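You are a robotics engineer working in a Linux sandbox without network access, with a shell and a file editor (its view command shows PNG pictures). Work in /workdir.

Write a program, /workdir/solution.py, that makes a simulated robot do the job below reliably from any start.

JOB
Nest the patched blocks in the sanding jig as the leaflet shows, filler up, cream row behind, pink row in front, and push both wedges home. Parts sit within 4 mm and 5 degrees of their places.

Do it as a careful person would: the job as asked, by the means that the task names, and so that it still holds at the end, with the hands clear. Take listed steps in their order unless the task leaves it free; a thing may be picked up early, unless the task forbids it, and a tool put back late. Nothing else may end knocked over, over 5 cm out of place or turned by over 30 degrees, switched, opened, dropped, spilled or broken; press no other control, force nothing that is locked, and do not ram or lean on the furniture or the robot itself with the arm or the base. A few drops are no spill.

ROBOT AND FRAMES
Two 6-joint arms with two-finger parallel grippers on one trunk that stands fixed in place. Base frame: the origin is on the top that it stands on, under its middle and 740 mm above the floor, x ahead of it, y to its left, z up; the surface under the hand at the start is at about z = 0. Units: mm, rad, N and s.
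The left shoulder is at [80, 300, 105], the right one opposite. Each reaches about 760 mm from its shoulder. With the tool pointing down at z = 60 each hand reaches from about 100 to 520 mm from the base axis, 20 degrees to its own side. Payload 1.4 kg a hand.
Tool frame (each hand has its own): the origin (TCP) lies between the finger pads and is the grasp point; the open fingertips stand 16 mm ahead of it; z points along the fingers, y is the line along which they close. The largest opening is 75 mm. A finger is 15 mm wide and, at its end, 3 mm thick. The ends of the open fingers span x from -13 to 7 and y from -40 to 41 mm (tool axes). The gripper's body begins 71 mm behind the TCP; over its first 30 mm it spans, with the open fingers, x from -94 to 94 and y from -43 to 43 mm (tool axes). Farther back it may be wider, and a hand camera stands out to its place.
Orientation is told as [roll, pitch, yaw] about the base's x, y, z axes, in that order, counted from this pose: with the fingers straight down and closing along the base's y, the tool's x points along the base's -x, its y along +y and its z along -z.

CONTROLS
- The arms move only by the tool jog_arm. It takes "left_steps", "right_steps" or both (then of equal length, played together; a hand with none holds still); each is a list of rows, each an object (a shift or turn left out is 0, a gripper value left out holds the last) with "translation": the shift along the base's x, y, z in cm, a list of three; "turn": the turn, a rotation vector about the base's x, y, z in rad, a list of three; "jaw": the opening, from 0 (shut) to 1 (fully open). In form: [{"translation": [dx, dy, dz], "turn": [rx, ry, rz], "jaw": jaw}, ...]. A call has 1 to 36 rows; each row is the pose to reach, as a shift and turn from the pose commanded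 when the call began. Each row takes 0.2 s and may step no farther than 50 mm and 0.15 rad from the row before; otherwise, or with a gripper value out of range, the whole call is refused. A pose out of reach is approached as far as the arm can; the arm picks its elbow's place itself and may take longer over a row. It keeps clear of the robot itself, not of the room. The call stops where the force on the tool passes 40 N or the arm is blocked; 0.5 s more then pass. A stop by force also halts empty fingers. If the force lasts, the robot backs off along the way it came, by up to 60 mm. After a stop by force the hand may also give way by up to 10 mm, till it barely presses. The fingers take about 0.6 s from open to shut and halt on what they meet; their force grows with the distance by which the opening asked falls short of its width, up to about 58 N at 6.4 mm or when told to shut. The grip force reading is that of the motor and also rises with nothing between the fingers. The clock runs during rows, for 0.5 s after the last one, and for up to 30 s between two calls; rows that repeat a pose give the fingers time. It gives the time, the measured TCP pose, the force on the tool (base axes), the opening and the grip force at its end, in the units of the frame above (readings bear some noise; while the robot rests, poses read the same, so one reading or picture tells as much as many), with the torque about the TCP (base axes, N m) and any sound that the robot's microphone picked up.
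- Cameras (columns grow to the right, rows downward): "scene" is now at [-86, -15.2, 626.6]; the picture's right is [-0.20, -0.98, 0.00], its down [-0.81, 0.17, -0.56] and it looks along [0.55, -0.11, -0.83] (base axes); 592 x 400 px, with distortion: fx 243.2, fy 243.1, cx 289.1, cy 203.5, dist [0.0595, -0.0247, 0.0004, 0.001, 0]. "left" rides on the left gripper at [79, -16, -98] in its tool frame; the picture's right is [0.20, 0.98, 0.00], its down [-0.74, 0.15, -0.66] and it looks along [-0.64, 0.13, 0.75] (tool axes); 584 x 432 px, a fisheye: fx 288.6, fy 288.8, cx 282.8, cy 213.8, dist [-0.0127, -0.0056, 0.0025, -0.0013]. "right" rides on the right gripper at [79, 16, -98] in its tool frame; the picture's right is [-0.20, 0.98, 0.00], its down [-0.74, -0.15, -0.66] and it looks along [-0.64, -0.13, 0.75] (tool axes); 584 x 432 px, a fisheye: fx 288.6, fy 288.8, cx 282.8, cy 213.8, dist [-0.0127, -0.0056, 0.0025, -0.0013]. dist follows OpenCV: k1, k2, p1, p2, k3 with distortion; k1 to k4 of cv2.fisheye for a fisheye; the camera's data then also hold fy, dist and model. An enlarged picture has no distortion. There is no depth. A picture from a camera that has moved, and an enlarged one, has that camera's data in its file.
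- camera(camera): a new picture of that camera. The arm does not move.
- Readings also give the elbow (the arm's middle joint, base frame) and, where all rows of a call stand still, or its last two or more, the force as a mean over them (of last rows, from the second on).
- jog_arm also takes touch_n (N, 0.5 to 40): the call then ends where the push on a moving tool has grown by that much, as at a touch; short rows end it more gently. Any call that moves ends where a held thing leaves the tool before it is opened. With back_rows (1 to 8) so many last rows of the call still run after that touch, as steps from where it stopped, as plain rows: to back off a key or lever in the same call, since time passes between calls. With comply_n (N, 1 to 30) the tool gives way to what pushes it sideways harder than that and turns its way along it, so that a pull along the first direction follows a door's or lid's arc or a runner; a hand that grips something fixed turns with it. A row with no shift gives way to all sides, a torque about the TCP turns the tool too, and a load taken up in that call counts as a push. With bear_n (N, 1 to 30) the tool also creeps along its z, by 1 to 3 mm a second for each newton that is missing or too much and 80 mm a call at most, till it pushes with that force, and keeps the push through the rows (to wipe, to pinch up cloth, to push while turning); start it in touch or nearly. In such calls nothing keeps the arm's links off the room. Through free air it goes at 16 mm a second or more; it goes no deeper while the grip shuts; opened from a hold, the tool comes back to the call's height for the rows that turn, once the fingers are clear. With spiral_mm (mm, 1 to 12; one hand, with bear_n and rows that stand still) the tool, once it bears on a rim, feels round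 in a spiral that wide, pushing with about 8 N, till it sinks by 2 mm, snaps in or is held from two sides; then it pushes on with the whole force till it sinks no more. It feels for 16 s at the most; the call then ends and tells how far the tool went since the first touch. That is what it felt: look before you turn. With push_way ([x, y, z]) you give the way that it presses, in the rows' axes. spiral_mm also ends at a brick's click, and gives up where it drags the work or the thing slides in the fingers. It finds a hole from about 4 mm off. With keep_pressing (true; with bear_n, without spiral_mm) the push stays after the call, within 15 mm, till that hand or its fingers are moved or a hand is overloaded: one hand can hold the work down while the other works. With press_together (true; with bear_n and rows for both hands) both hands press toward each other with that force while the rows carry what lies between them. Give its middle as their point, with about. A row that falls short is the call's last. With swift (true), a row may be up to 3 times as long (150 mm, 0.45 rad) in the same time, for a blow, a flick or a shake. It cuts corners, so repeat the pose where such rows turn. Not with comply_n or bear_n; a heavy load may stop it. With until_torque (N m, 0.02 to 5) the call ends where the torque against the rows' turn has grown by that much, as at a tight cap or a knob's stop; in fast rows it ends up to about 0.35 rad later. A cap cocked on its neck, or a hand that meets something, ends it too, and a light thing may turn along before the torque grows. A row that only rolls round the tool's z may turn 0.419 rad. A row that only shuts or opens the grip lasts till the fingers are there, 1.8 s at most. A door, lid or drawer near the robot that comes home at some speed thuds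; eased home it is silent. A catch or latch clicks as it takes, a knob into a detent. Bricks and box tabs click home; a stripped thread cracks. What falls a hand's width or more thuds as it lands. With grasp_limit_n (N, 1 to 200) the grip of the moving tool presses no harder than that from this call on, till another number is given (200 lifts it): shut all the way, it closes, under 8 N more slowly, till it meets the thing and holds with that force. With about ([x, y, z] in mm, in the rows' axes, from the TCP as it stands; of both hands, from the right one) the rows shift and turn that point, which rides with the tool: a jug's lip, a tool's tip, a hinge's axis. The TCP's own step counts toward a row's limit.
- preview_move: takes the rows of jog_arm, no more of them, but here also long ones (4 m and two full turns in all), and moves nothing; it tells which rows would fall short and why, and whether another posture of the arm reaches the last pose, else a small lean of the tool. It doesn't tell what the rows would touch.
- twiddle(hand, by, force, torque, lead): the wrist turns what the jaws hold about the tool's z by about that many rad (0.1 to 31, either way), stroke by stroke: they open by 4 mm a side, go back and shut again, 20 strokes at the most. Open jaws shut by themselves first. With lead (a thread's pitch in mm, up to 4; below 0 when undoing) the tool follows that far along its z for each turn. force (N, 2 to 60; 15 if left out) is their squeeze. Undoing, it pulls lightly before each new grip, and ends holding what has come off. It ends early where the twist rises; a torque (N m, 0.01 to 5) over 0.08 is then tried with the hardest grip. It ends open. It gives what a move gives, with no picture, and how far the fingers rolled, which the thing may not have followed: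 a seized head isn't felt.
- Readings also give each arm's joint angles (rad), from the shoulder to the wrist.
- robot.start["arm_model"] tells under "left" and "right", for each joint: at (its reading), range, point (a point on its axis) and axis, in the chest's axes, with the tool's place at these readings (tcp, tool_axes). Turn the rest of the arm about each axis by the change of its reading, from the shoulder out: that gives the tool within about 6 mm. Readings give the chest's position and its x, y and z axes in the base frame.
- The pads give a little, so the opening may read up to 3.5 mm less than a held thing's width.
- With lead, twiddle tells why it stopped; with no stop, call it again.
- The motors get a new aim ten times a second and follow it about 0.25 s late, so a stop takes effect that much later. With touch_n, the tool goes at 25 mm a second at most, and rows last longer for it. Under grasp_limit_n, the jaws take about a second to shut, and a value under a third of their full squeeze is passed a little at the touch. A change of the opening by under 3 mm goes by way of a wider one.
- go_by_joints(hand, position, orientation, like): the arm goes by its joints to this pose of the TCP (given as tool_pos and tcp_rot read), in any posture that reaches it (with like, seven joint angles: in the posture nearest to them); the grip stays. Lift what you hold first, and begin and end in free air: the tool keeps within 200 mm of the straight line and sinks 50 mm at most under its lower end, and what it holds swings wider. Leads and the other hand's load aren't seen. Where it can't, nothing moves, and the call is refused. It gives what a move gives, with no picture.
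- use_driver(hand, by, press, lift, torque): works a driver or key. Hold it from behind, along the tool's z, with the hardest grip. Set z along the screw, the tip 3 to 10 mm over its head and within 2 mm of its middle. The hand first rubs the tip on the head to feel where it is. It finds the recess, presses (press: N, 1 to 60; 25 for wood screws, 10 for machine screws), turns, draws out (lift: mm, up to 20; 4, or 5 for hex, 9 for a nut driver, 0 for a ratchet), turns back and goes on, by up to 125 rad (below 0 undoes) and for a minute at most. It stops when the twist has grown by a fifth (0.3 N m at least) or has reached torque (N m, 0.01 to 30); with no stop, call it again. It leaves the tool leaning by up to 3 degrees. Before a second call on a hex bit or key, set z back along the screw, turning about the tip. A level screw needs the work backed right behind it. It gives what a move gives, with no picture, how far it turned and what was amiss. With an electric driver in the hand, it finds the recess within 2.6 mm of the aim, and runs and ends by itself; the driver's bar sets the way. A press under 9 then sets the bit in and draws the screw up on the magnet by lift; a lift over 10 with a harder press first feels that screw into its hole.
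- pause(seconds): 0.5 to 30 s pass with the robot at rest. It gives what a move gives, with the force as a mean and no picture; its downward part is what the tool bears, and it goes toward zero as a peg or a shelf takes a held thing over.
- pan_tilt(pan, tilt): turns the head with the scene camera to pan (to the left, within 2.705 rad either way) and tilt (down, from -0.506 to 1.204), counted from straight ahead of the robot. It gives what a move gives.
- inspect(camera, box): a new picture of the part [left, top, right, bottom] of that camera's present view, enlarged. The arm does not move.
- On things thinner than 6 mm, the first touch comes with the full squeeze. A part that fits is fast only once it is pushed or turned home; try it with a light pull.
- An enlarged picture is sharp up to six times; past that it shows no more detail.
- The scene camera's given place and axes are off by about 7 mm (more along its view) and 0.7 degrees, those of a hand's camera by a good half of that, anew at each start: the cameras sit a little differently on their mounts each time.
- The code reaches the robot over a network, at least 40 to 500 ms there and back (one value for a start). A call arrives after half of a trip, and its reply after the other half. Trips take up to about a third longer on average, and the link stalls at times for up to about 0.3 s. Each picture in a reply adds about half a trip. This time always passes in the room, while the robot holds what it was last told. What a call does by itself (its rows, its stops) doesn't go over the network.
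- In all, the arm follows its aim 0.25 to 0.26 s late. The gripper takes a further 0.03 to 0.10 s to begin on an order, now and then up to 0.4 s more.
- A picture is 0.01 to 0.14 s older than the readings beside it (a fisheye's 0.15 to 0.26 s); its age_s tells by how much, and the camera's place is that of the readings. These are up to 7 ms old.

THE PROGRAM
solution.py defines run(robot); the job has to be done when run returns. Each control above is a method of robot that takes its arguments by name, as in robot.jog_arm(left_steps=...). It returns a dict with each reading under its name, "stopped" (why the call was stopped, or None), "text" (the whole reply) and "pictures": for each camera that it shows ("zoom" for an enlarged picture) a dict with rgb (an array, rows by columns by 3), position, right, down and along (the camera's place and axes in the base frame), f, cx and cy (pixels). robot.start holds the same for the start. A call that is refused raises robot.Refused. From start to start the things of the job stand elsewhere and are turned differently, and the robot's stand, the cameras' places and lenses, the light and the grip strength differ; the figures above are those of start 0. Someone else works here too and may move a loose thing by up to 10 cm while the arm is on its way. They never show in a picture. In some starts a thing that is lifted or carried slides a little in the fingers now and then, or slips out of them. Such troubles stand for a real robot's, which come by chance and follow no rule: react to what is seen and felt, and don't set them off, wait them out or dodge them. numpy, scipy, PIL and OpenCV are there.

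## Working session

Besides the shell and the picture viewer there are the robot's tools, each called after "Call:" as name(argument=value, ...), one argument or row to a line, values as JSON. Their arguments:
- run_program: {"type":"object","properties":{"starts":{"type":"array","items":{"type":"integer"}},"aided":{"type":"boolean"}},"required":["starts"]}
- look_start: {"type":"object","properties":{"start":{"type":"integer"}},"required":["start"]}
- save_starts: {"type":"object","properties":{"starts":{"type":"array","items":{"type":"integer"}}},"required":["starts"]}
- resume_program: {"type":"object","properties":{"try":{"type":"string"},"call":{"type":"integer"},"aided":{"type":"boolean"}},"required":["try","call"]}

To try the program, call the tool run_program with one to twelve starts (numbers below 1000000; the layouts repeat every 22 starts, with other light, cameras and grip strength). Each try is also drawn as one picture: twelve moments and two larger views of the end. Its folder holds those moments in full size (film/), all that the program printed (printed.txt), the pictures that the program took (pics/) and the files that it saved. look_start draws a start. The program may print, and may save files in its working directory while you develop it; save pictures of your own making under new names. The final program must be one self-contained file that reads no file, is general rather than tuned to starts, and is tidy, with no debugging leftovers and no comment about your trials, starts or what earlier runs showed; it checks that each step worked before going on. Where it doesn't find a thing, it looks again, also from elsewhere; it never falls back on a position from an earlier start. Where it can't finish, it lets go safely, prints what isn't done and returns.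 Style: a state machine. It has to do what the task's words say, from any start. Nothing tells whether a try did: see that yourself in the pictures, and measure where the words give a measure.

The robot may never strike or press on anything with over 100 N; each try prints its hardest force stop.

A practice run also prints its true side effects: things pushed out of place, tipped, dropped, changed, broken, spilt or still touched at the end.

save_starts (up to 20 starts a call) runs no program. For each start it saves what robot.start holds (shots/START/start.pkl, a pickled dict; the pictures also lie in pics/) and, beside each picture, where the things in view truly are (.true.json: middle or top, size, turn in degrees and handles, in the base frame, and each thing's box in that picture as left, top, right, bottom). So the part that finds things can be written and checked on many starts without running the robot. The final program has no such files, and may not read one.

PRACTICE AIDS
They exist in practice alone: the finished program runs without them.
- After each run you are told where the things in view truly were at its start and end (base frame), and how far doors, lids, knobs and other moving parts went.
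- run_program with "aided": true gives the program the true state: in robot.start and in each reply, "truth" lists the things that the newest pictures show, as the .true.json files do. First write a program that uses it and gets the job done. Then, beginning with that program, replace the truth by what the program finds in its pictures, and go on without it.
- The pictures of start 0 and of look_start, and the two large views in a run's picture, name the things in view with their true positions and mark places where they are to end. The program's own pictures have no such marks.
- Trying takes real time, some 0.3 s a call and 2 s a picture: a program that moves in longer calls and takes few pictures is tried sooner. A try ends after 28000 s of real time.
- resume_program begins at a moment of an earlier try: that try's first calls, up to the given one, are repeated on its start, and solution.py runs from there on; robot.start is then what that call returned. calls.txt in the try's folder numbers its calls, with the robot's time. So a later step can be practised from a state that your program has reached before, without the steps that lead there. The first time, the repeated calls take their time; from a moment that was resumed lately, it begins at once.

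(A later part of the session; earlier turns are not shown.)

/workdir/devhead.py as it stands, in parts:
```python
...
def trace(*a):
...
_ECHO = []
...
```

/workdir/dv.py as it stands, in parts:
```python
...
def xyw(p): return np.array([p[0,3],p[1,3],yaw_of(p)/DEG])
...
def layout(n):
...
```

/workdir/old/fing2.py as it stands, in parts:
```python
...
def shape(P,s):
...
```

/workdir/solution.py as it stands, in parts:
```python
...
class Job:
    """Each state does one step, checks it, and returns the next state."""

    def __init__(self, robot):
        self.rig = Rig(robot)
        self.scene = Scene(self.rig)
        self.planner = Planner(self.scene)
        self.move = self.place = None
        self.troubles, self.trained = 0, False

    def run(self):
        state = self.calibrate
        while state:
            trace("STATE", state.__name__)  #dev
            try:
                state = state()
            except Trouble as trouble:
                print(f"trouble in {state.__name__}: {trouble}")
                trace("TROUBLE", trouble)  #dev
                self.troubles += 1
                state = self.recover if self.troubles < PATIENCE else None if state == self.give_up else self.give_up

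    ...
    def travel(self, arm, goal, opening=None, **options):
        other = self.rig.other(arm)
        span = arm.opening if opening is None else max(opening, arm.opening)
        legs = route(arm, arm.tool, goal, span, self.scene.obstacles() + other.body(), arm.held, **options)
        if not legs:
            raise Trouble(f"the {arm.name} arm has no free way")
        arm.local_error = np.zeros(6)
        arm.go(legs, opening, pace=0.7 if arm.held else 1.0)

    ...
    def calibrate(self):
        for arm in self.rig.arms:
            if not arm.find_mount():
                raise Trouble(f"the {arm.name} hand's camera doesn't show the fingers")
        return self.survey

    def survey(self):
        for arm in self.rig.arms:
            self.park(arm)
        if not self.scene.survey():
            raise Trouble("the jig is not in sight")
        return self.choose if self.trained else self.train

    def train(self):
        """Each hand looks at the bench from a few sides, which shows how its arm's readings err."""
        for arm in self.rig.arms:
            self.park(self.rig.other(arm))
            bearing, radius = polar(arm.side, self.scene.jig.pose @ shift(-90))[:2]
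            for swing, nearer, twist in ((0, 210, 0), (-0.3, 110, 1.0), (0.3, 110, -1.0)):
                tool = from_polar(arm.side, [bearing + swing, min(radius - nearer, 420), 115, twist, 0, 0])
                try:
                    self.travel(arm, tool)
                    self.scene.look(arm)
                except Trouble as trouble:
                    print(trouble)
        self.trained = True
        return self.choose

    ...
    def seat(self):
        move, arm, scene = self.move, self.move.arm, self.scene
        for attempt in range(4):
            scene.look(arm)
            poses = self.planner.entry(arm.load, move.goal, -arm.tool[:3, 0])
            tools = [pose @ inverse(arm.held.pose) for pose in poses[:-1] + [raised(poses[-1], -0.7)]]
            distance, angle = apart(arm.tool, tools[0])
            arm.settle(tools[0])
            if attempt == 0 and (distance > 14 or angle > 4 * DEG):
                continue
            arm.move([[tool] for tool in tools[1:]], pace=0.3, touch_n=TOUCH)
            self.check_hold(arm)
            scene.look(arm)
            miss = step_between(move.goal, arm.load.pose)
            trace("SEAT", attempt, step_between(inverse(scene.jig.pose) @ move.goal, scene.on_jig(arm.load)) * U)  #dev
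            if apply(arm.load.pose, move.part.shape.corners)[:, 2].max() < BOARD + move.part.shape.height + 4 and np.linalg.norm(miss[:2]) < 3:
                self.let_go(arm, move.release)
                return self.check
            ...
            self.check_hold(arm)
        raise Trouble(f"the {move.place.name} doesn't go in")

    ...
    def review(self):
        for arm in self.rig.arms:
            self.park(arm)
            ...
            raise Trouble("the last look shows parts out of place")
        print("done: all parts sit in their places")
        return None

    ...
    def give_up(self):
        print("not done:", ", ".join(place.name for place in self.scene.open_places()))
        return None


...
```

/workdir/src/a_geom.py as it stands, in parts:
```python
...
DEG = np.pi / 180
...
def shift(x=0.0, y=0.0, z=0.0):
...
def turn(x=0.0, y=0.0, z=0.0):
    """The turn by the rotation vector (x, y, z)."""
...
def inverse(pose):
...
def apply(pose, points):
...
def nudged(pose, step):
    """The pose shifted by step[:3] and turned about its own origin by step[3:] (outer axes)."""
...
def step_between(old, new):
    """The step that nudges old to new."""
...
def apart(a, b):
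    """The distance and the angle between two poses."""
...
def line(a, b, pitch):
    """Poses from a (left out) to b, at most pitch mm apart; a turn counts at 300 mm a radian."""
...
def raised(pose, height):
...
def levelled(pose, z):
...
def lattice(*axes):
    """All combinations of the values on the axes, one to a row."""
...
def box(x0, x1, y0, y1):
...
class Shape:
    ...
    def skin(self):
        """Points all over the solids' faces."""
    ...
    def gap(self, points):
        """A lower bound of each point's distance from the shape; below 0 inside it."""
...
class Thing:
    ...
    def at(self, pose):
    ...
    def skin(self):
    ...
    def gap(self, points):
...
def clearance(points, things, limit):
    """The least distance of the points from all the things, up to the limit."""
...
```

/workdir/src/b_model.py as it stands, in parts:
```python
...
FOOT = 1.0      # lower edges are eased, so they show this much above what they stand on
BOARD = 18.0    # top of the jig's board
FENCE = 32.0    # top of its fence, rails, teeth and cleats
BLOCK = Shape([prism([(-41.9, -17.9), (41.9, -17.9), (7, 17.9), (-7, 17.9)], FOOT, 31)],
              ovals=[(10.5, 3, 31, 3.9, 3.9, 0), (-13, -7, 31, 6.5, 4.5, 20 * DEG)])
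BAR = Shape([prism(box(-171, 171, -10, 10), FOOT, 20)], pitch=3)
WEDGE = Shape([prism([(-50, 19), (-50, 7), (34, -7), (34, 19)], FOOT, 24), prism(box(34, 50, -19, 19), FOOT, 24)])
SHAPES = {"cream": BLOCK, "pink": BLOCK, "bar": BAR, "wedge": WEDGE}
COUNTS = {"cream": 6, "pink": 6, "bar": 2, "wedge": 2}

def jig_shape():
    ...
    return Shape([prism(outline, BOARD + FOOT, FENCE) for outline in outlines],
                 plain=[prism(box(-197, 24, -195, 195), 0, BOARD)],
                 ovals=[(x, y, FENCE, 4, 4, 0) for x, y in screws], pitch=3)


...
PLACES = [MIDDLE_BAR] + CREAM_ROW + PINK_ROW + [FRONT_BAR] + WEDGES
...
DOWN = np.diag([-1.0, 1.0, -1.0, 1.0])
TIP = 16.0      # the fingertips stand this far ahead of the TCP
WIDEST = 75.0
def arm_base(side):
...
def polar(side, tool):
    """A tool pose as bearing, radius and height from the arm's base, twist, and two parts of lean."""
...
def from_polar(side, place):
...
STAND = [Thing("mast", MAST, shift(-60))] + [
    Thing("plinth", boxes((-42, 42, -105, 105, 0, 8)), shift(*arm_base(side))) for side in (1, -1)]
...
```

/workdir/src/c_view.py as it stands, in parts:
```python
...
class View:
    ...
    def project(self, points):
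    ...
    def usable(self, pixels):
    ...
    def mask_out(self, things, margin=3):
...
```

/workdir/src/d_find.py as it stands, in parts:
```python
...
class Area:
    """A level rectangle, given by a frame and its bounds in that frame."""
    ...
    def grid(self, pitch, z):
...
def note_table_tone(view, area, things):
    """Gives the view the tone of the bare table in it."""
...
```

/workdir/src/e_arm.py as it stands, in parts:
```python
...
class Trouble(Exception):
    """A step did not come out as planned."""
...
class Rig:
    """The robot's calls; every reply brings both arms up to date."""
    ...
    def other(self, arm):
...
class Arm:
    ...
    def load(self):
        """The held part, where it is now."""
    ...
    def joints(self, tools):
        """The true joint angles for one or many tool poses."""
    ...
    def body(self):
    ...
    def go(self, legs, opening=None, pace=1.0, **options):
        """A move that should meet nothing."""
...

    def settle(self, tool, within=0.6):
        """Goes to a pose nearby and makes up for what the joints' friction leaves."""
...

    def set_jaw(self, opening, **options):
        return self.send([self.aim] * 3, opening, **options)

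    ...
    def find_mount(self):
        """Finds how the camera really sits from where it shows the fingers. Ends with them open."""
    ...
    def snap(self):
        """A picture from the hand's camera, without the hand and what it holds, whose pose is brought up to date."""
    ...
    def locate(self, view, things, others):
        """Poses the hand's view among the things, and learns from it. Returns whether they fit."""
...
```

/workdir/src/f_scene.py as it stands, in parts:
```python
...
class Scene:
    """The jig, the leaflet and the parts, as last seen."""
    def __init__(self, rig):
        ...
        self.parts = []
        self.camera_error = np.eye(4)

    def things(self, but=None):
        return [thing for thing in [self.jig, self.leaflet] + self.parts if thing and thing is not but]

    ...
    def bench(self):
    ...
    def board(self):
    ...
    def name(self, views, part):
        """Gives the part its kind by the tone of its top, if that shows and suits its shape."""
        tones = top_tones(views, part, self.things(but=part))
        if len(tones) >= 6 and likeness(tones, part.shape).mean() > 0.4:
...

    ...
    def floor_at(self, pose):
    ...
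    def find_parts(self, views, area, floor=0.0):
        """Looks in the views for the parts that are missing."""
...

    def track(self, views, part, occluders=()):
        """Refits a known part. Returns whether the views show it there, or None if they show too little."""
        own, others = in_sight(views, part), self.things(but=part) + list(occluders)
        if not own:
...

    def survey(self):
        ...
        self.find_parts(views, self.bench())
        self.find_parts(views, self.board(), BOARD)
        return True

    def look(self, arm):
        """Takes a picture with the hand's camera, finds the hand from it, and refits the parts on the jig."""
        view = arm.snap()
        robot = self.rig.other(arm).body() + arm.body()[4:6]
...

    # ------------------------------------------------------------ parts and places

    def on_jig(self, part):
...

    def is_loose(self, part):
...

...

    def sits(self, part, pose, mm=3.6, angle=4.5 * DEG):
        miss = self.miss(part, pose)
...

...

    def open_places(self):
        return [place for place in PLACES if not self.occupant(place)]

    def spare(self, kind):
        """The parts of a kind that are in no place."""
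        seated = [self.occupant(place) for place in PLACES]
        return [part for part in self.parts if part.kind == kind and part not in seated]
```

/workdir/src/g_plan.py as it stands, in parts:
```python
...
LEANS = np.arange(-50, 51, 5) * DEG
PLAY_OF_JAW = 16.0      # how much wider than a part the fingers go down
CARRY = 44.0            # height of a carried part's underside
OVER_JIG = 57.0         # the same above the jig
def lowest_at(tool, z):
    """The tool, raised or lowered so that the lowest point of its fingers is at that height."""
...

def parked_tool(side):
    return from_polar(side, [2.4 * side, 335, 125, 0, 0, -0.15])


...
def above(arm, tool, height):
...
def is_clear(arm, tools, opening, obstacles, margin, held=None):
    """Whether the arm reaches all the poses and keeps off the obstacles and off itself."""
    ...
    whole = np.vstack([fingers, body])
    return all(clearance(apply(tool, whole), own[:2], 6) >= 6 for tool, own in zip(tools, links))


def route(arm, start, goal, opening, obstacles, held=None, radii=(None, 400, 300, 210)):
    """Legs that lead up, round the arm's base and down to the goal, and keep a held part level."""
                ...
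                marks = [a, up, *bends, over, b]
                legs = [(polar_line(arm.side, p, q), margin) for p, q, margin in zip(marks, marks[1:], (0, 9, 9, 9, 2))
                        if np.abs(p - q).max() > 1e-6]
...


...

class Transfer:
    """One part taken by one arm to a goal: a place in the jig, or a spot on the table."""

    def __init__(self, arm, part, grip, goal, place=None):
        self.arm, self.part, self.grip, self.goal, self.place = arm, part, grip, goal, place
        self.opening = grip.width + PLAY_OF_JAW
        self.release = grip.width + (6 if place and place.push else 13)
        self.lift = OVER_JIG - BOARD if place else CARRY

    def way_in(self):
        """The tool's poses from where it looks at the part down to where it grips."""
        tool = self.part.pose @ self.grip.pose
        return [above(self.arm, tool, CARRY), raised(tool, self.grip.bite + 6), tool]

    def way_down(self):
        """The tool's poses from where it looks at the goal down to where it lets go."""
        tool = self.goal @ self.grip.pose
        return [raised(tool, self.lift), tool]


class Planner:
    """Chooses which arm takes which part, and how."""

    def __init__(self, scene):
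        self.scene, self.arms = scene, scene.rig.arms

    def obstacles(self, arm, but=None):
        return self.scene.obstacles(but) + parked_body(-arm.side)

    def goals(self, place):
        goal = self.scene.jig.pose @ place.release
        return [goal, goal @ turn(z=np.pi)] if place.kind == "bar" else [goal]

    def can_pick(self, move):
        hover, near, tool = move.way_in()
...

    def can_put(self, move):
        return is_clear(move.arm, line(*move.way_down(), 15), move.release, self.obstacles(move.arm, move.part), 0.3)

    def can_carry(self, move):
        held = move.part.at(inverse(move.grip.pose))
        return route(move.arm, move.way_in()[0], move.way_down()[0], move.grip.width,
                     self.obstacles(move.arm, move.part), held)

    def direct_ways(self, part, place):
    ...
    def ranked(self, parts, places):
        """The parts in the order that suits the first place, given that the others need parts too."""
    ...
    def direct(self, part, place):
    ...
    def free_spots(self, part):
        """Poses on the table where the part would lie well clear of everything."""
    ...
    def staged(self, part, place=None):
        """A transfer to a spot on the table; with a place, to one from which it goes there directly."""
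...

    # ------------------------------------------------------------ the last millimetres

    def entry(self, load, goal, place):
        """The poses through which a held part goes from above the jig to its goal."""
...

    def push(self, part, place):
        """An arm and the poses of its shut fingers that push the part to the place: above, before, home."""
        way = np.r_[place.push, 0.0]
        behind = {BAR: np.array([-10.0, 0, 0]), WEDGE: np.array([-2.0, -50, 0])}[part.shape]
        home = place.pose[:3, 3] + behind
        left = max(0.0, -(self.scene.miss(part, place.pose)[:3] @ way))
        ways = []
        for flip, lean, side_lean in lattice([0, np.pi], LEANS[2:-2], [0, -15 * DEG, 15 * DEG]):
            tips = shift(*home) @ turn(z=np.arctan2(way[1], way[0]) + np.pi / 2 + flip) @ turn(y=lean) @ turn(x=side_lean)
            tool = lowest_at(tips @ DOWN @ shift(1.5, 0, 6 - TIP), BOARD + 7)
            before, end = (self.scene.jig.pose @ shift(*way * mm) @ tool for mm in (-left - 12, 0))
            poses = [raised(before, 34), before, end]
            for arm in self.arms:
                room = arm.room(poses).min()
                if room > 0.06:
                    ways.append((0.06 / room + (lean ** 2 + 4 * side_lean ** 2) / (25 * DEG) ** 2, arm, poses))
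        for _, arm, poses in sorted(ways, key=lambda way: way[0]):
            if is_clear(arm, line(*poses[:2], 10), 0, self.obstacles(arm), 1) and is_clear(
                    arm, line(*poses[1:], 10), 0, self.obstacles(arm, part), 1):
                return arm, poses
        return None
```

View /workdir/v/a.png

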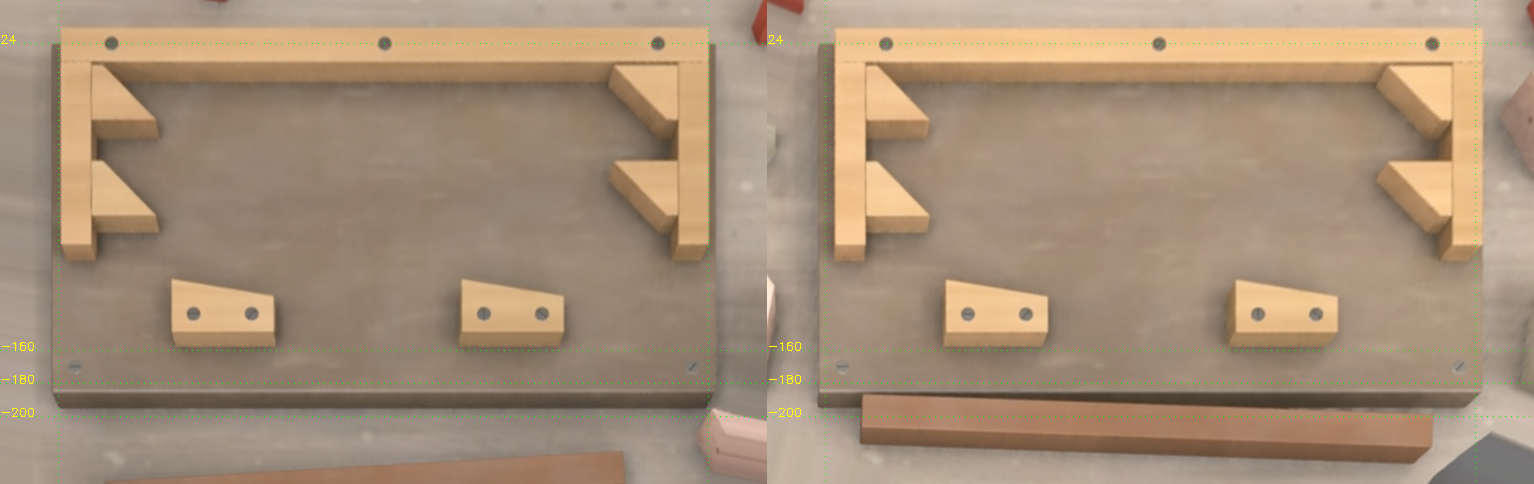

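```bash
cd /workdir && python3 - <<'EOF'
def sub(f,a,b,n=1):
    t=open(f).read();assert a in t,(f,a);open(f,'w').write(t.replace(a,b,n))
def between(f,a,b,new):
    t=open(f).read();i=t.index(a);j=t.index(b,i) if b else len(t);open(f,'w').write(t[:i]+new+t[j:])
sub('src/b_model.py',"box(-197, 24, -195, 195)","box(-185, 24, -199, 199)")
E='src/e_arm.py'
between(E,"    def settle(","    def set_jaw","")
F='src/f_scene.py'
sub(F,'''        self.camera_error = np.eye(4)

''','''        self.camera_error = np.eye(4)
        self.cells = self.unseen = None     # spots on the bench, and how much each is worth a look

''')
sub(F,'''        self.find_parts(views, self.board(), BOARD)
        return True
''','''        self.find_parts(views, self.board(), BOARD)
        self.cells = self.bench().grid(25, 15).reshape(-1, 3)
        seen = np.any([view.usable(view.project(self.cells)) for view in views], axis=0)
        self.unseen = np.where(seen, 0.03, 1.0) * (np.abs(apply(inverse(self.jig.pose), self.cells)[:, 1]) < 540)
        return True
''')
between(F,"    def look(self, arm):","    # ------------------------------------------------------------ parts and places",'''    def look(self, arm, sure=True):
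        """Takes a picture with the hand's camera, finds the hand from it, and refits the parts on the jig."""
        view = arm.snap()
        robot = self.rig.other(arm).body() + arm.body()[4:6]
        landmarks = [self.jig] + [part for part in self.parts if self.is_loose(part)]
        if not arm.locate(view, landmarks, self.things() + robot) and sure:
            raise Trouble(f"the {arm.name} hand's camera doesn't show what was expected")
        view.mask_out(robot)
        for part in self.parts:
            if not self.is_loose(part) and apart(part.pose, arm.tool)[0] < 130 + part.shape.radius:
                self.track([view], part)
        return view

    def look_for_parts(self, arm):
        view = self.look(arm, sure=False)
        ahead = view.pose[:3, 3] + 200 * view.pose[:3, 2]
        area = Area(shift(*ahead[:2]), (-240, 240), (-240, 240))
        note_table_tone(view, area, self.things())
        for floor in (0.0, BOARD):
            self.find_parts([view], area, floor)

''')
between(F,"    def sits(","    def open_places",'''    def sits(self, part, place, forward=2.0):
        """Whether the part is in the place. It may lie forward by what the wedges take up later."""
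        miss = self.miss(part, place.pose)
        miss[0] = max(miss[0], min(0, miss[0] + (0 if place.push else forward)))
        return part.kind == place.kind and np.linalg.norm(miss[:3]) < 3.7 and np.linalg.norm(miss[3:]) < 4.5 * DEG

    def occupant(self, place):
        return next((part for part in self.parts if self.sits(part, place)), None)

''')
sub(F,'''    def spare(self, kind):
        """The parts of a kind that are in no place."""
        seated = [self.occupant(place) for place in PLACES]
        return [part for part in self.parts if part.kind == kind and part not in seated]
''','''    def spare(self):
        """The parts that are in no place."""
        return [part for part in self.parts if not any(self.sits(part, place) for place in PLACES)]

    def is_lined_up(self, part, place):
        """Whether the part lies on the board where a push takes it to the place."""
        if not place.push or part.kind != place.kind or self.is_loose(part):
            return False
        miss, way = self.miss(part, place.pose), np.r_[place.push, 0]
        along = miss[:3] @ way
        before, across, turned = {BAR: (20, 3, 4 * DEG), WEDGE: (85, 14, 12 * DEG)}[part.shape]
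        return -before < along < 4 and np.linalg.norm(miss[:3] - along * way) < across and abs(miss[5]) < turned
''')
sub(F,"    def track(self, views, part, occluders=()):","    def track(self, views, part):")
sub(F,"self.things(but=part) + list(occluders)","self.things(but=part)")
G='src/g_plan.py'
sub(G,"PLAY_OF_JAW = 16.0      # how much wider than a part the fingers go down\n","")
sub(G,"return all(clearance(apply(tool, whole), own[:2], 6) >= 6 for","return all(clearance(apply(tool, whole), own[:2], 20) >= margin + 4 for")
sub(G,"(0, 9, 9, 9, 2)","(-4, 9, 9, 9, 0)")
between(G,"class Transfer:","class Planner:",'''class Transfer:
    """One part taken by one arm to a goal: a place in the jig, or a spot on the table."""

    def __init__(self, arm, part, grip, goal, place=None):
        self.arm, self.part, self.grip, self.goal, self.place = arm, part, grip, goal, place
        self.opening = grip.width + 16
        self.release = grip.width + (6 if place and place.push else 13)

    def way_in(self):
        """The tool's poses from where it looks at the part down to where it grips."""
        tool = self.part.pose @ self.grip.pose
        return [above(self.arm, tool, CARRY), raised(tool, self.grip.bite + 6), tool]

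    def way_down(self):
        """The tool's poses from where it looks at the goal down to where it lets go."""
        tool = self.goal @ (inverse(self.arm.held.pose) if self.arm.held else self.grip.pose)
        return [raised(tool, OVER_JIG - BOARD if self.place else CARRY), tool]


class Stroke:
    """Shut fingers that come down on or beside a part and slide it: the tool's poses relative to the part."""

    def __init__(self, arm, part, tools):
        self.arm, self.part = arm, part
        self.relative = [inverse(part.pose) @ tool for tool in tools]

    def tools(self):
        return [self.part.pose @ pose for pose in self.relative]


''')
between(G,"    def can_pick(self, move):","    def can_put",'''    def can_come(self, arm, tool, opening):
        return route(arm, parked_tool(arm.side), tool, opening, self.obstacles(arm))

    def can_pick(self, move):
        """Whether the fingers get down beside the part; narrows their opening as far as that needs."""
        hover, near, tool = move.way_in()
        for play, margin in ((16, 2), (10, 1.5), (5, 0.3)):
            move.opening = move.grip.width + play
            if is_clear(move.arm, line(hover, near, 15) + line(near, tool, 8), move.opening,
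                        self.obstacles(move.arm, move.part), margin):
                return True
        return False

''')
sub(G,'''        return route(move.arm, move.way_in()[0], move.way_down()[0], move.grip.width,
                     self.obstacles(move.arm, move.part), held)
''','''        return self.can_come(move.arm, move.way_in()[0], move.opening) and route(
            move.arm, move.way_in()[0], move.way_down()[0], move.grip.width, self.obstacles(move.arm, move.part), held)
''')
sub(G,'''    # ------------------------------------------------------------ the last millimetres
''','''    def unloading(self, move):
        """The transfer, turned toward a spot on the table that suits the way the part is held now."""
        arm = move.arm
        spots = self.free_spots(move.part)
        tools = spots @ inverse(arm.held.pose)
        costs = np.linalg.norm(spots[:, :3, 3] - arm.tool[:3, 3], axis=1) + 100 * np.abs(
            arm.joints(tools)[:, 5] - arm.joints(arm.tool)[5])
        costs[~(np.minimum(arm.room(tools), arm.room(raised(tools, CARRY))) > 0.08)] = np.inf
        for k in np.argsort(costs)[:20]:
            new = Transfer(arm, move.part, move.grip, spots[k])
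            if self.can_put(new) and route(arm, arm.tool, new.way_down()[0], arm.opening, self.obstacles(arm), arm.held):
                return new
        return None

    # ------------------------------------------------------------ parts that the fingers don't get round

    def slides(self, part):
        """Free straight slides of a loose part, the most useful first."""
        def hardship(pose):
            distance = min(np.linalg.norm(pose[:3, 3] - arm_base(arm.side)) for arm in self.arms)
            points = apply(pose, part.shape.skin * [0.5, 1, 0] + [0, 0, 5])
            return max(distance - 450, 200 - distance, 0) + 4 * (22 - clearance(points, others, 22))

        others, slides = self.scene.things(but=part) + STAND, []
        least = min(clearance(part.skin(), others, 6), 6) - 0.5
        for angle in np.arange(24) * 15 * DEG:
            way = np.array([np.cos(angle), np.sin(angle), 0])
            for length in np.arange(10, 261, 10):
                if clearance(part.skin() + length * way, others, 6) < least:
                    break
                slides.append((hardship(shift(*length * way) @ part.pose) + 0.15 * length, length * way))
        return [slide for cost, slide in sorted(slides, key=lambda s: s[0]) if cost < hardship(part.pose) - 15]

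    def drag(self, part):
        """A stroke that presses on the part's top, so far back that it won't tip, and slides it."""
        spots = lattice(*[np.arange(low, high, 3) for low, high in zip(part.shape.low[:2], part.shape.high[:2])], [10])
        spots = spots[(part.shape.gap(spots) < -5) & (np.abs(spots[:, 0]) < 45)]
        tried = set()
        for slide in self.slides(part):
            way = slide / np.linalg.norm(slide)
            if tuple(way.round(3)) in tried:
                continue
            tried.add(tuple(way.round(3)))
            steady = spots[part.shape.gap(spots + 1.1 * part.shape.height * way @ part.pose[:3, :3]) < 0]
            points = apply(part.pose, steady) * [1, 1, 0] + [0, 0, part.shape.height]
            askew = np.abs(np.cross(points - part.pose[:3, 3], way)[:, 2])
            for point in points[np.argsort(askew)[:12:3]]:
                stroke = self.stroke_at(part, point, slide)
                if stroke:
                    return stroke
        return None

    def stroke_at(self, part, point, slide):
        arm = min(self.arms, key=lambda arm: np.linalg.norm(point - arm_base(arm.side)))
        bearing = polar(arm.side, shift(*point) @ DOWN)[0]
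        for lean, twist in lattice(np.r_[0:71:5, -10, -20, -30] * DEG, [np.pi / 2, -np.pi / 2, 0]):
            tips = shift(*point) @ turn(z=bearing) @ turn(y=-lean) @ turn(z=twist) @ DOWN @ shift(0, 0, -TIP)
            start = lowest_at(tips, point[2])
            tools = [above(arm, start, 25), start, shift(*slide) @ start]
            if arm.room(tools).min() > 0.04 and is_clear(
                    arm, line(*tools[:2], 10) + line(*tools[1:], 15), 0, self.obstacles(arm, part), 3) and self.can_come(
                    arm, tools[0], 0):
                return Stroke(arm, part, tools)
        return None

    def viewpoints(self):
        """Arms and tool poses from which a hand's camera sees spots worth a look, with those spots, best first."""
        scene, found = self.scene, []
        for arm in self.arms:
            for bearing, radius, twist in lattice(np.arange(-1.2, 2.3, 0.35), [250, 400], [-1.4, -0.7, 0, 0.7, 1.4]):
                tool = from_polar(arm.side, [bearing * arm.side, radius, 120, twist, 0, 0])
                rays = apply(inverse(tool @ arm.mount), scene.cells)
                seen = (np.abs(rays[:, 0]) < 0.7 * rays[:, 2]) & (np.abs(rays[:, 1] / rays[:, 2] + 0.05) < 0.3)
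                seen &= np.linalg.norm(rays, axis=1) < 380
                if scene.unseen[seen].sum() > 0.4:
                    found.append((arm, tool, seen))
        return sorted(found, key=lambda view: -scene.unseen[view[2]].sum())

    # ------------------------------------------------------------ the last millimetres
''')
between(G,"    def entry(self","    def push(",'''    def entry(self, load, goal, seen_way):
        """The poses through which a held part goes from above the jig to its goal."""
        if load.shape is BAR:
            end = np.sign(goal[:3, 0] @ seen_way)       # the end that the camera sees goes in first
            tilted = [goal @ shift(x * end, 0, z - BOARD) @ turn(y=2 * DEG * end)
                      for x, z in ((-4.5, OVER_JIG - 3), (-4.5, 31), (2, 31))]
            return tilted + [goal @ shift(1.5 * end, 0, 6), goal]
        if load.shape is WEDGE:
            return [raised(goal, OVER_JIG - BOARD), goal]
        movable = [part for part in self.scene.parts if apart(part.pose, goal)[0] < 60 + part.shape.radius]
        outline = apply(goal, BLOCK.rim[BLOCK.rim[:, 2] == FOOT] + [0, 0, 8])
        offsets = lattice(np.arange(-8, 8.1, 0.5), np.arange(-8, 8.1, 0.5), [0]) @ goal[:3, :3].T
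        points = outline + offsets[:, None]
        from_parts = np.min([part.gap(points).min(1) for part in movable] + [np.full(len(offsets), 9)], axis=0)
        from_jig, far = self.scene.jig.gap(points).min(1), np.linalg.norm(offsets, axis=1)
        upper = offsets[np.argmax(np.minimum(from_parts, 3.5) - 0.15 * far)]
        lower = offsets[np.argmax(np.minimum(np.minimum(from_jig, 2.5), from_parts + 1.8) - 0.15 * far)]
        trace("entry", upper @ self.scene.jig.pose[:3, :3], lower @ self.scene.jig.pose[:3, :3], np.max(np.minimum(from_parts, 3.5)))  #dev
        past, home = lower + overshot(lower - upper) - (lower - upper), overshot(-lower) + lower
        return [shift(*offset[:2], z - BOARD) @ goal for offset, z in (
            (upper, OVER_JIG - 3), (upper, FENCE + 2), (past, FENCE + 2), (lower, BOARD + 1), (home, BOARD))]

''')
sub(G,'''def parked_tool(side):''','''def overshot(slide):
    """The slide, lengthened by what the joints' friction and play swallow."""
    length = np.linalg.norm(slide)
    return slide * (1 + min(1.0, 1.5 / length)) if length else slide


def parked_tool(side):''')
sub(G,"past, home = lower + overshot(lower - upper) - (lower - upper), overshot(-lower) + lower","past, home = upper + overshot(lower - upper), lower + overshot(-lower)")
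between(G,"    def push(",None,'''    def push(self, part, place):
        """The stroke that pushes a lined-up part to its place and a little beyond."""
        way, jig = np.r_[place.push, 0.0], self.scene.jig.pose
        home = place.pose[:3, 3] + {BAR: (-10, 0, 0), WEDGE: (-2, -50, 0)}[part.shape]
        left = -(self.scene.miss(part, place.pose)[:3] @ way)
        ways = []
        for flip, lean, side_lean in lattice([0, np.pi], LEANS[2:-2], [0, -15 * DEG, 15 * DEG]):
            tips = shift(*home) @ turn(z=np.arctan2(way[1], way[0]) + np.pi / 2 + flip) @ turn(y=lean) @ turn(x=side_lean)
            tool = lowest_at(tips @ DOWN @ shift(1.5, 0, 6 - TIP), BOARD + 7)
            before, end = (jig @ shift(*way * mm) @ tool for mm in (-left - 11, -5))
            tools = [raised(before, 34), before, end]
            for arm in self.arms:
                room = arm.room(tools).min()
                if room > 0.06:
                    ways.append((0.06 / room + (lean ** 2 + 4 * side_lean ** 2) / (25 * DEG) ** 2, arm, tools))
        for _, arm, tools in sorted(ways, key=lambda way: way[0]):
            if is_clear(arm, line(*tools[:2], 10), 0, self.obstacles(arm), 1) and is_clear(
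                    arm, line(*tools[1:], 10), 0, self.obstacles(arm, part), 1) and self.can_come(arm, tools[0], 0):
                return Stroke(arm, part, tools)
        return None
''')
EOF
cat > src/h_job.py <<'EOF'
from g_plan import *


# ---------------------------------------------------------------- the job, as a state machine

SQUEEZE, TOUCH, PUSH = 40.0, 12.0, 22.0     # N
PATIENCE, MOST_STEPS = 8, 70                # troubles without progress; steps in all


class Job:
    """Each state does one step, checks it, and returns the next state."""

    def __init__(self, robot):
        self.rig = Rig(robot)
        self.scene = Scene(self.rig)
        self.planner = Planner(self.scene)
        self.move = self.place = None
        self.trained, self.pushed = False, []
        self.troubles = self.steps = self.most_filled = self.tries = self.searches = 0

    def run(self):
        state = self.calibrate
        while state:
            trace("STATE", state.__name__)  #dev
            try:
                state = state()
            except Trouble as trouble:
                print(f"{state.__name__}: {trouble}")
                trace("TROUBLE", trouble)  #dev
                self.troubles += 1
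                state = self.recover if self.troubles <= PATIENCE + 2 else self.report

    # ------------------------------------------------------------ moves that the states share

    def travel(self, arm, goal, opening=None):
        obstacles = self.scene.obstacles() + self.rig.other(arm).body()
        span = arm.opening if opening is None else opening
        legs = route(arm, arm.tool, goal, span, obstacles, arm.held, **({} if self.scene.jig else {"radii": (210,)}))
        if not legs and not arm.held:
            ways = [route(arm, a, b, span, obstacles)
                    for a, b in ((arm.tool, parked_tool(arm.side)), (parked_tool(arm.side), goal))]
            legs = all(ways) and sum(ways, [])
        if not legs:
            raise Trouble(f"the {arm.name} arm has no free way")
        arm.local_error = np.zeros(6)
        arm.go(legs, opening, pace=0.7 if arm.held else 1.0)

    def park(self, arm):
        if apart(arm.tool, parked_tool(arm.side))[0] > 60:
            self.travel(arm, parked_tool(arm.side), min(arm.opening, 50))

    def come_over(self, arm, part, hover, opening):
        """Brings the hand to where hover() says, and makes sure by sight that the part is under it."""
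        self.park(self.rig.other(arm))
        self.travel(arm, hover(), opening)
        for _ in range(3):
            if not self.scene.track([self.scene.look(arm)], part):
                raise Trouble(f"the {NAMES[part.kind]} is not where it was")
            distance, angle = apart(arm.tool, hover())
            if distance < 6 and angle < 4 * DEG:
                return
            arm.go([[hover()]], pace=0.5)
        raise Trouble(f"the hand doesn't get over the {NAMES[part.kind]}")

    def holds(self, arm):
        return abs(arm.opening - self.move.grip.width + 1) < 4.5

    def check_hold(self, arm):
        if not self.holds(arm):
            raise Trouble(f"the {NAMES[self.move.part.kind]} is not between the fingers")

    # ------------------------------------------------------------ getting to know the bench

    def calibrate(self):
        for arm in self.rig.arms:
            if not arm.find_mount():
                raise Trouble(f"the {arm.name} hand's camera doesn't show the fingers")
        return self.survey

    def survey(self):
        for arm in self.rig.arms:
            self.park(arm)
        if not self.scene.survey():
            raise Trouble("the jig is not in sight")
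        self.searches = 0
        return self.search if self.trained else self.train

    def train(self):
        """Each hand looks at the bench from a few sides, which shows how its arm's readings err."""
        self.trained = True
        for arm in self.rig.arms:
            self.park(self.rig.other(arm))
            bearing, radius = polar(arm.side, self.scene.jig.pose @ shift(-90))[:2]
            for swing, nearer, twist in ((0, 210, 0), (-0.3, 110, 1.0), (0.3, 110, -1.0)):
                tool = from_polar(arm.side, [bearing + swing, np.clip(radius - nearer, 240, 420), 115, twist, 0, 0])
                if self.planner.can_come(arm, tool, WIDEST):
                    self.travel(arm, tool, WIDEST)
                    self.scene.look(arm, sure=False)
        return self.search

    def search(self):
        """Looks with a hand's camera for parts that the head's camera didn't find."""
        if len(self.scene.parts) < len(PLACES) and self.searches < 10:
            for arm, tool, seen in self.planner.viewpoints()[:25]:
                if self.planner.can_come(arm, tool, WIDEST):
                    self.searches += 1
                    self.scene.unseen[seen] = 0
                    self.park(self.rig.other(arm))
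                    self.travel(arm, tool, WIDEST)
                    self.scene.look_for_parts(arm)
                    return self.search
        return self.choose

    # ------------------------------------------------------------ choosing the next step

    def choose(self):
        scene, planner = self.scene, self.planner
        places = [place for place in PLACES if not scene.occupant(place) or place.push and place not in self.pushed]
        if len(PLACES) - len(places) > self.most_filled:
            self.most_filled, self.troubles = len(PLACES) - len(places), 0
        self.steps += 1
        if not places or self.troubles >= PATIENCE or self.steps > MOST_STEPS:
            return self.review
        self.place, self.tries = places[0], 0
        for part in scene.parts:
            if scene.is_lined_up(part, self.place):
                return self.begin(planner.push(part, self.place), self.push, "can't be pushed")
        parts = [part for part in scene.spare() if part.kind == self.place.kind]
        for part in scene.spare():
            if not scene.is_loose(part) and not any(scene.is_lined_up(part, place) for place in PLACES):
                move = part in parts and planner.direct(part, self.place) or planner.staged(part)
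                return self.begin(move, self.approach, "is blocked by a part that lies astray")
        parts = planner.ranked(parts, [place for place in places if place.kind == self.place.kind]) if parts else []
        for plan in (planner.direct, planner.staged):
            for part in parts:
                if move := plan(part, self.place):
                    return self.begin(move, self.approach)
        strokes = (planner.drag(part) for part in sorted(parts, key=planner.distance))
        return self.begin(next(filter(None, strokes), None), self.drag, "has no part in sight and within reach")

    def begin(self, move, state, otherwise=None):
        if not move:
            raise Trouble(f"the {self.place.name} {otherwise}")
        self.move = m = move
        trace("PLAN", self.place.name, state.__name__, m.arm.name, xyw(self.scene.on_jig(m.part)), *([polar(m.arm.side, t) for t in m.tools()[1:]] if isinstance(m, Stroke) else [xyw(inverse(self.scene.jig.pose) @ m.goal), m.opening, polar(m.arm.side, m.part.pose @ m.grip.pose), polar(m.arm.side, m.goal @ m.grip.pose)]))  #dev
        return state

    # ------------------------------------------------------------ moving a part

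    def approach(self):
        move = self.move
        self.come_over(move.arm, move.part, lambda: move.way_in()[0], max(move.opening, 50))
        return self.grasp

    def grasp(self):
        move, arm = self.move, self.move.arm
        hover, near, tool = move.way_in()
        arm.go([[near]], move.opening, pace=0.5)
        arm.go([[raised(tool, -0.7)]], pace=0.3, touch_n=TOUCH)
        if arm.tool[2, 3] > tool[2, 3] + 3:
            raise Trouble(f"the fingers don't get down beside the {NAMES[move.part.kind]}")
        arm.set_jaw(0, grasp_limit_n=SQUEEZE)
        self.check_hold(arm)
        self.scene.parts.remove(move.part)
        arm.held = move.part.at(inverse(arm.tool) @ move.part.pose)
        arm.go([[near], [hover]], pace=0.4)
        self.check_hold(arm)
        arm.snap()
        return self.carry

    def carry(self):
        move, arm = self.move, self.move.arm
        self.travel(arm, move.way_down()[0])
        self.check_hold(arm)
        return self.seat if move.place else self.set_down

    def set_down(self):
        move, arm = self.move, self.move.arm
        self.scene.look(arm, sure=False)
        tool = move.way_down()[1]
        arm.go([[raised(tool, 10)]], pace=0.5)
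        arm.move([[raised(tool, -2)]], pace=0.3, touch_n=TOUCH)
        self.check_hold(arm)
        return self.release

    def seat(self):
        """Lowers the held part into the jig, past one edge at a time."""
        move, arm = self.move, self.move.arm
        self.tries += 1
        if self.tries > 5:
            raise Trouble(f"the {move.place.name} doesn't go in")
        self.scene.look(arm)
        if not self.planner.can_put(move):
            raise Trouble(f"the {NAMES[move.part.kind]} has slid too far in the fingers")
        poses = self.planner.entry(arm.held, move.goal, -arm.tool[:3, 0])
        tools = [pose @ inverse(arm.held.pose) for pose in poses + [raised(poses[-1], -1.5)]]
        distance, angle = apart(arm.tool, tools[0])
        arm.go([[tools[0]]], pace=0.4)
        if distance > 16 or angle > 4 * DEG:
            return self.seat
        arm.move([[tool] for tool in tools[1:]], pace=0.3, touch_n=TOUCH)
        self.check_hold(arm)
        return self.adjust

    def adjust(self):
        """Looks whether the held part is down, and slides it by what it is off."""
        move, arm = self.move, self.move.arm
        for slides in range(3):
            self.scene.look(arm)
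            miss = step_between(move.goal, arm.load.pose)
            trace("SEAT", self.tries, slides, step_between(inverse(self.scene.jig.pose) @ move.goal, self.scene.on_jig(arm.load)) * U)  #dev
            off = np.linalg.norm(miss[:2])
            if (arm.load.skin() - move.part.at(move.goal).skin())[:, 2].max() > 4.5 or off > 10:
                break
            if off < 1.8 + slides * (0.6 if slides < 2 else 0.8):
                return self.release
            if slides < 2:
                tool = shift(*overshot(-miss[:2])) @ nudged(arm.tool, np.r_[0, 0, -miss[2], -miss[3:]])
                arm.move([[raised(tool, 0.5)], [raised(tool, -1)]], pace=0.3, touch_n=TOUCH)
                self.check_hold(arm)
        arm.go([[raised(arm.tool, OVER_JIG - arm.load.pose[2, 3])]], pace=0.3)
        self.check_hold(arm)
        return self.seat

    def release(self):
        move, arm = self.move, self.move.arm
        move.part.pose = levelled(arm.load.pose, self.scene.floor_at(arm.load.pose))
        self.scene.parts.append(move.part)
        arm.held = None
        arm.set_jaw(move.release)
        arm.go([[raised(arm.tool, move.grip.bite + 8)], [above(arm, arm.tool, 38)]], pace=0.5)
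        if not self.scene.track([self.scene.look(arm)], move.part):
            raise Trouble(f"the {NAMES[move.part.kind]} doesn't lie where it was put")
        return self.choose

    def drag(self):
        move, arm = self.move, self.move.arm
        self.come_over(arm, move.part, lambda: move.tools()[0], 0)
        start, end = (raised(tool, -4) for tool in move.tools()[1:])
        arm.move([[start]], pace=0.3, touch_n=TOUCH)
        arm.go([line(start, end, 20)], pace=0.15)
        arm.go([[raised(end, 40)]], pace=0.4)
        self.scene.parts.remove(move.part)
        return self.survey

    def push(self):
        move, arm, place = self.move, self.move.arm, self.place
        self.park(self.rig.other(arm))
        hover, before, end = move.tools()
        self.come_over(arm, move.part, lambda: hover, 0)
        way = self.scene.jig.pose[:3, :2] @ place.push
        arm.go([[hover], [before]], pace=0.3, touch_n=TOUCH)
        arm.move([line(before, shift(*14 * way) @ end, 10)], pace=0.3, touch_n=PUSH)
        trace("PUSHED", (arm.tool[:3, 3] - end[:3, 3]) @ way, arm.force)  #dev
        short = max(0, (end[:3, 3] - arm.tool[:3, 3]) @ way)
        back = shift(*-5 * way) @ arm.tool
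        arm.go([[back], [above(arm, back, 45)]], pace=0.4)
        move.part.pose = shift(*-short * way) @ self.scene.jig.pose @ place.pose
        if not self.scene.track([self.scene.look(arm)], move.part) or not self.scene.occupant(place):
            raise Trouble(f"the {place.name} is not home")
        self.pushed.append(place)
        return self.choose

    # ------------------------------------------------------------ mending and ending

    def recover(self):
        """Sets down what is held, lifts the hands clear, and starts over from a fresh look."""
        for arm in self.rig.arms:
            if arm.held and not self.holds(arm):
                arm.held = None
            if not arm.held and arm.opening < WIDEST - 20 and self.move and arm is self.move.arm:
                arm.set_jaw(arm.opening + 6)
            if arm.tool[2, 3] < 85:
                arm.move([[raised(arm.tool, 15)], [above(arm, arm.tool, 40)]], pace=0.4)
            if arm.held:
                return self.begin(self.planner.unloading(self.move), self.carry, "can't be set down")
        return self.survey if all(arm.mount is not None for arm in self.rig.arms) else self.calibrate

    def review(self):
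        for arm in self.rig.arms:
            self.park(arm)
        self.scene.survey()
        if self.scene.open_places() and self.troubles < PATIENCE and self.steps < MOST_STEPS:
            self.troubles += 1
            return self.search
        return self.report

    def report(self):
        left = [place.name for place in PLACES if not any(self.scene.sits(part, place, 0) for part in self.scene.parts)]
        print("not done: " + ", ".join(left) if left else "done: all parts sit in their places")
        trace("FINAL", [tuple(np.round((self.scene.miss(self.scene.occupant(p), p.pose) * U)[[0, 1, 5]], 1).tolist()) if self.scene.occupant(p) else None for p in PLACES])  #dev


def run(robot):
    Job(robot).run()
EOF
python3 - <<'EOF'
def sub(f,a,b,n=1):
    t=open(f).read();assert a in t,(f,a);open(f,'w').write(t.replace(a,b,n))
sub('/workdir/src/b_model.py','COUNTS = {','NAMES = {"cream": "cream block", "pink": "pink block", "bar": "bar", "wedge": "wedge"}\nCOUNTS = {')
G='/workdir/src/g_plan.py'
sub(G,'''    def slides(self, part):''','''    def distance(self, part):
        return min(np.linalg.norm(part.pose[:3, 3] - arm_base(arm.side)) for arm in self.arms)

    def slides(self, part):''')
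sub(G,"distance = min(np.linalg.norm(pose[:3, 3] - arm_base(arm.side)) for arm in self.arms)\n            points","distance = self.distance(part.at(pose))\n            points")
EOF
cat > t_plan.py <<'EOF'
"""dry planning on stored layouts"""
from dv import *
for n in sys.argv[1:]:
    job=layout(n);sc=job.scene;devhead._ECHO.clear()
    out=[];t0=time.time();cur={a:parked_tool(a.side) for a in job.rig.arms}
    for it in range(40):
        try: s=job.choose()
        except Trouble as e:
            p=[p for p in sc.spare() if p.kind==job.place.kind];out.append('!!%s%s'%(job.place.kind,[xyw(sc.on_jig(q)).round().tolist() for q in p]))
            if not p: break
            p[0].pose=sc.jig.pose@job.place.pose;continue
        if s==job.review:break
        m=job.move;a=m.arm
        if s==job.push:
            out.append('push'+a.name[0]);m.part.pose=sc.jig.pose@job.place.pose;job.pushed.append(job.place);continue
        if s==job.drag:
            T=m.tools();d=T[2][:3,3]-T[1][:3,3];out.append('DRAG%s(%d,%d,lean%d)'%(m.part.kind[0],job.planner.distance(m.part),np.linalg.norm(d),np.degrees(np.arccos(-T[1][2,2]))));m.part.pose=shift(*d)@m.part.pose;continue
        ok=route(a,cur[a],m.way_in()[0],max(50,m.opening),job.planner.obstacles(a))
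        cur={b:parked_tool(b.side) for b in job.rig.arms};cur[a]=above(a,m.goal@m.grip.pose,38)
        out.append(('' if m.place else 'S')+m.part.kind[0]+a.name[0].upper()+str(int(round(np.degrees(polar(a.side,m.goal@m.grip.pose)[5]))))+('' if ok else '!!route')+('' if m.opening>m.grip.width+12 else '~%d'%(m.opening-m.grip.width)))
        m.part.pose=m.goal if not m.place or m.place.push else sc.jig.pose@m.place.pose
    print(n,round(time.time()-t0),' '.join(out),flush=True)
EOF
python3 build.py dev; (python3 t_plan.py 0 2 4 7 8 16 > /tmp/a.txt 2>&1 &  python3 t_plan.py 5 10 15 19 > /tmp/b.txt 2>&1; wait); cat /tmp/a.txt /tmp/b.txt
```

```text
1936 lines
0 21 bR-10 cL5 cL-20 cR5 cR5 cR15 cL-25 pR5 pR-5 pL-5 pL-10 pL-15 pR-5 bR-5 pushr wR0 pushr DRAGw(544,220,lean14) SwL0 wR-5 pushr
2 14 bL-5~5 cL-5 cL0 cR-25 cL-15 cL-10 cL0 pL-10 pR-25 pL15 pL0 pL-20 pL-5 bL5 pushl wL-10 pushl wR-5 pushr
4 24 bR15 cR-20 cR-25 cR0 cR0 cR0 cR-15 pR0 pR0 pR-5 pL-35 pR-5 pR-5 bR0~5 pushr wR-15 pushr SwL-10 wR-5 pushr
7 22 bR0 cR-5 cR-10 cR25 cR-5 cR0 cR0 pR-5 pR0 pL-30 pR0 pR-5 pR0 bR0 pushr wR-10 pushr DRAGw(559,120,lean14) wR0 pushr
8 17 bL-5 cL10 cL0 cR-30 cL-25 cL-10 cL0 pR-15 pR-25 pL0 pL0 pL0 pL-15 bL0 pushl wL-5 pushl wR-20 pushr
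16 167 bL10 ScL-15 cL35 ScR0 cL30~10 cR-10 cR-20 DRAGc(629,49,lean35) DRAGc(705,250,lean50) ScL-5 cL30 !!cream[[-74.0, 242.0, 106.0]] pR-10 pR-20 pL-30 pL10 DRAGp(618,170,lean29) pL-20 !!pink[[7.0, 426.0, -167.0]] bL-5 pushl wR-30 pushl !!wedge[[52.0, 236.0, -64.0]] pushl
5 23 bR-5 cL-30 cR10 cR10~5 cR-20 cR-10 ScL-5 cR5 pR0 pR-5 pL-15 pR-10 pR-20 pR0 bR0 pushr wR-20 pushr DRAGw(526,90,lean10) wR-30~5 pushr
10 172 bR-5 cL-15 cR-20 cR0 cR0 cR5 cL-30 pR0 pR0 pL-10 pL-10 DRAGp(136,70,lean0) pL-20 DRAGp(137,70,lean10) pR10 bR-5 pushr wL-15 pushr wR-10 pushr
15 122 bL5 ScL0 cL25 cL-40 cR-10 ScL-5 cR-20 DRAGc(595,30,lean25) DRAGc(673,59,lean45) ScL-40 cL20 !!cream[[-85.0, 244.0, 99.0]] pR-10 pL-5 pL-25 SpL-45 pL5 DRAGp(583,90,lean25) pL-15 DRAGp(724,260,lean59) pL-10 bL-5~5 pushl SwR0 wL-5 pushl DRAGw(703,40,lean45) !!wedge[[44.0, 258.0, -66.0]] pushl
19 72 bR10 cL-10 ScL0 cL-15 ScR-5 cR35 ScR0 cR30!!route ScR-20 cR30 DRAGc(718,39,lean50) !!cream[[-58.0, -384.0, -92.0]] pR15 pR10 pL-10 pL-15 SpR-40 pR5 DRAGp(627,130,lean35) SpR-15 pR10 bR0 pushr wL-35 pushr DRAGw(673,259,lean50) wR-20 pushr
```

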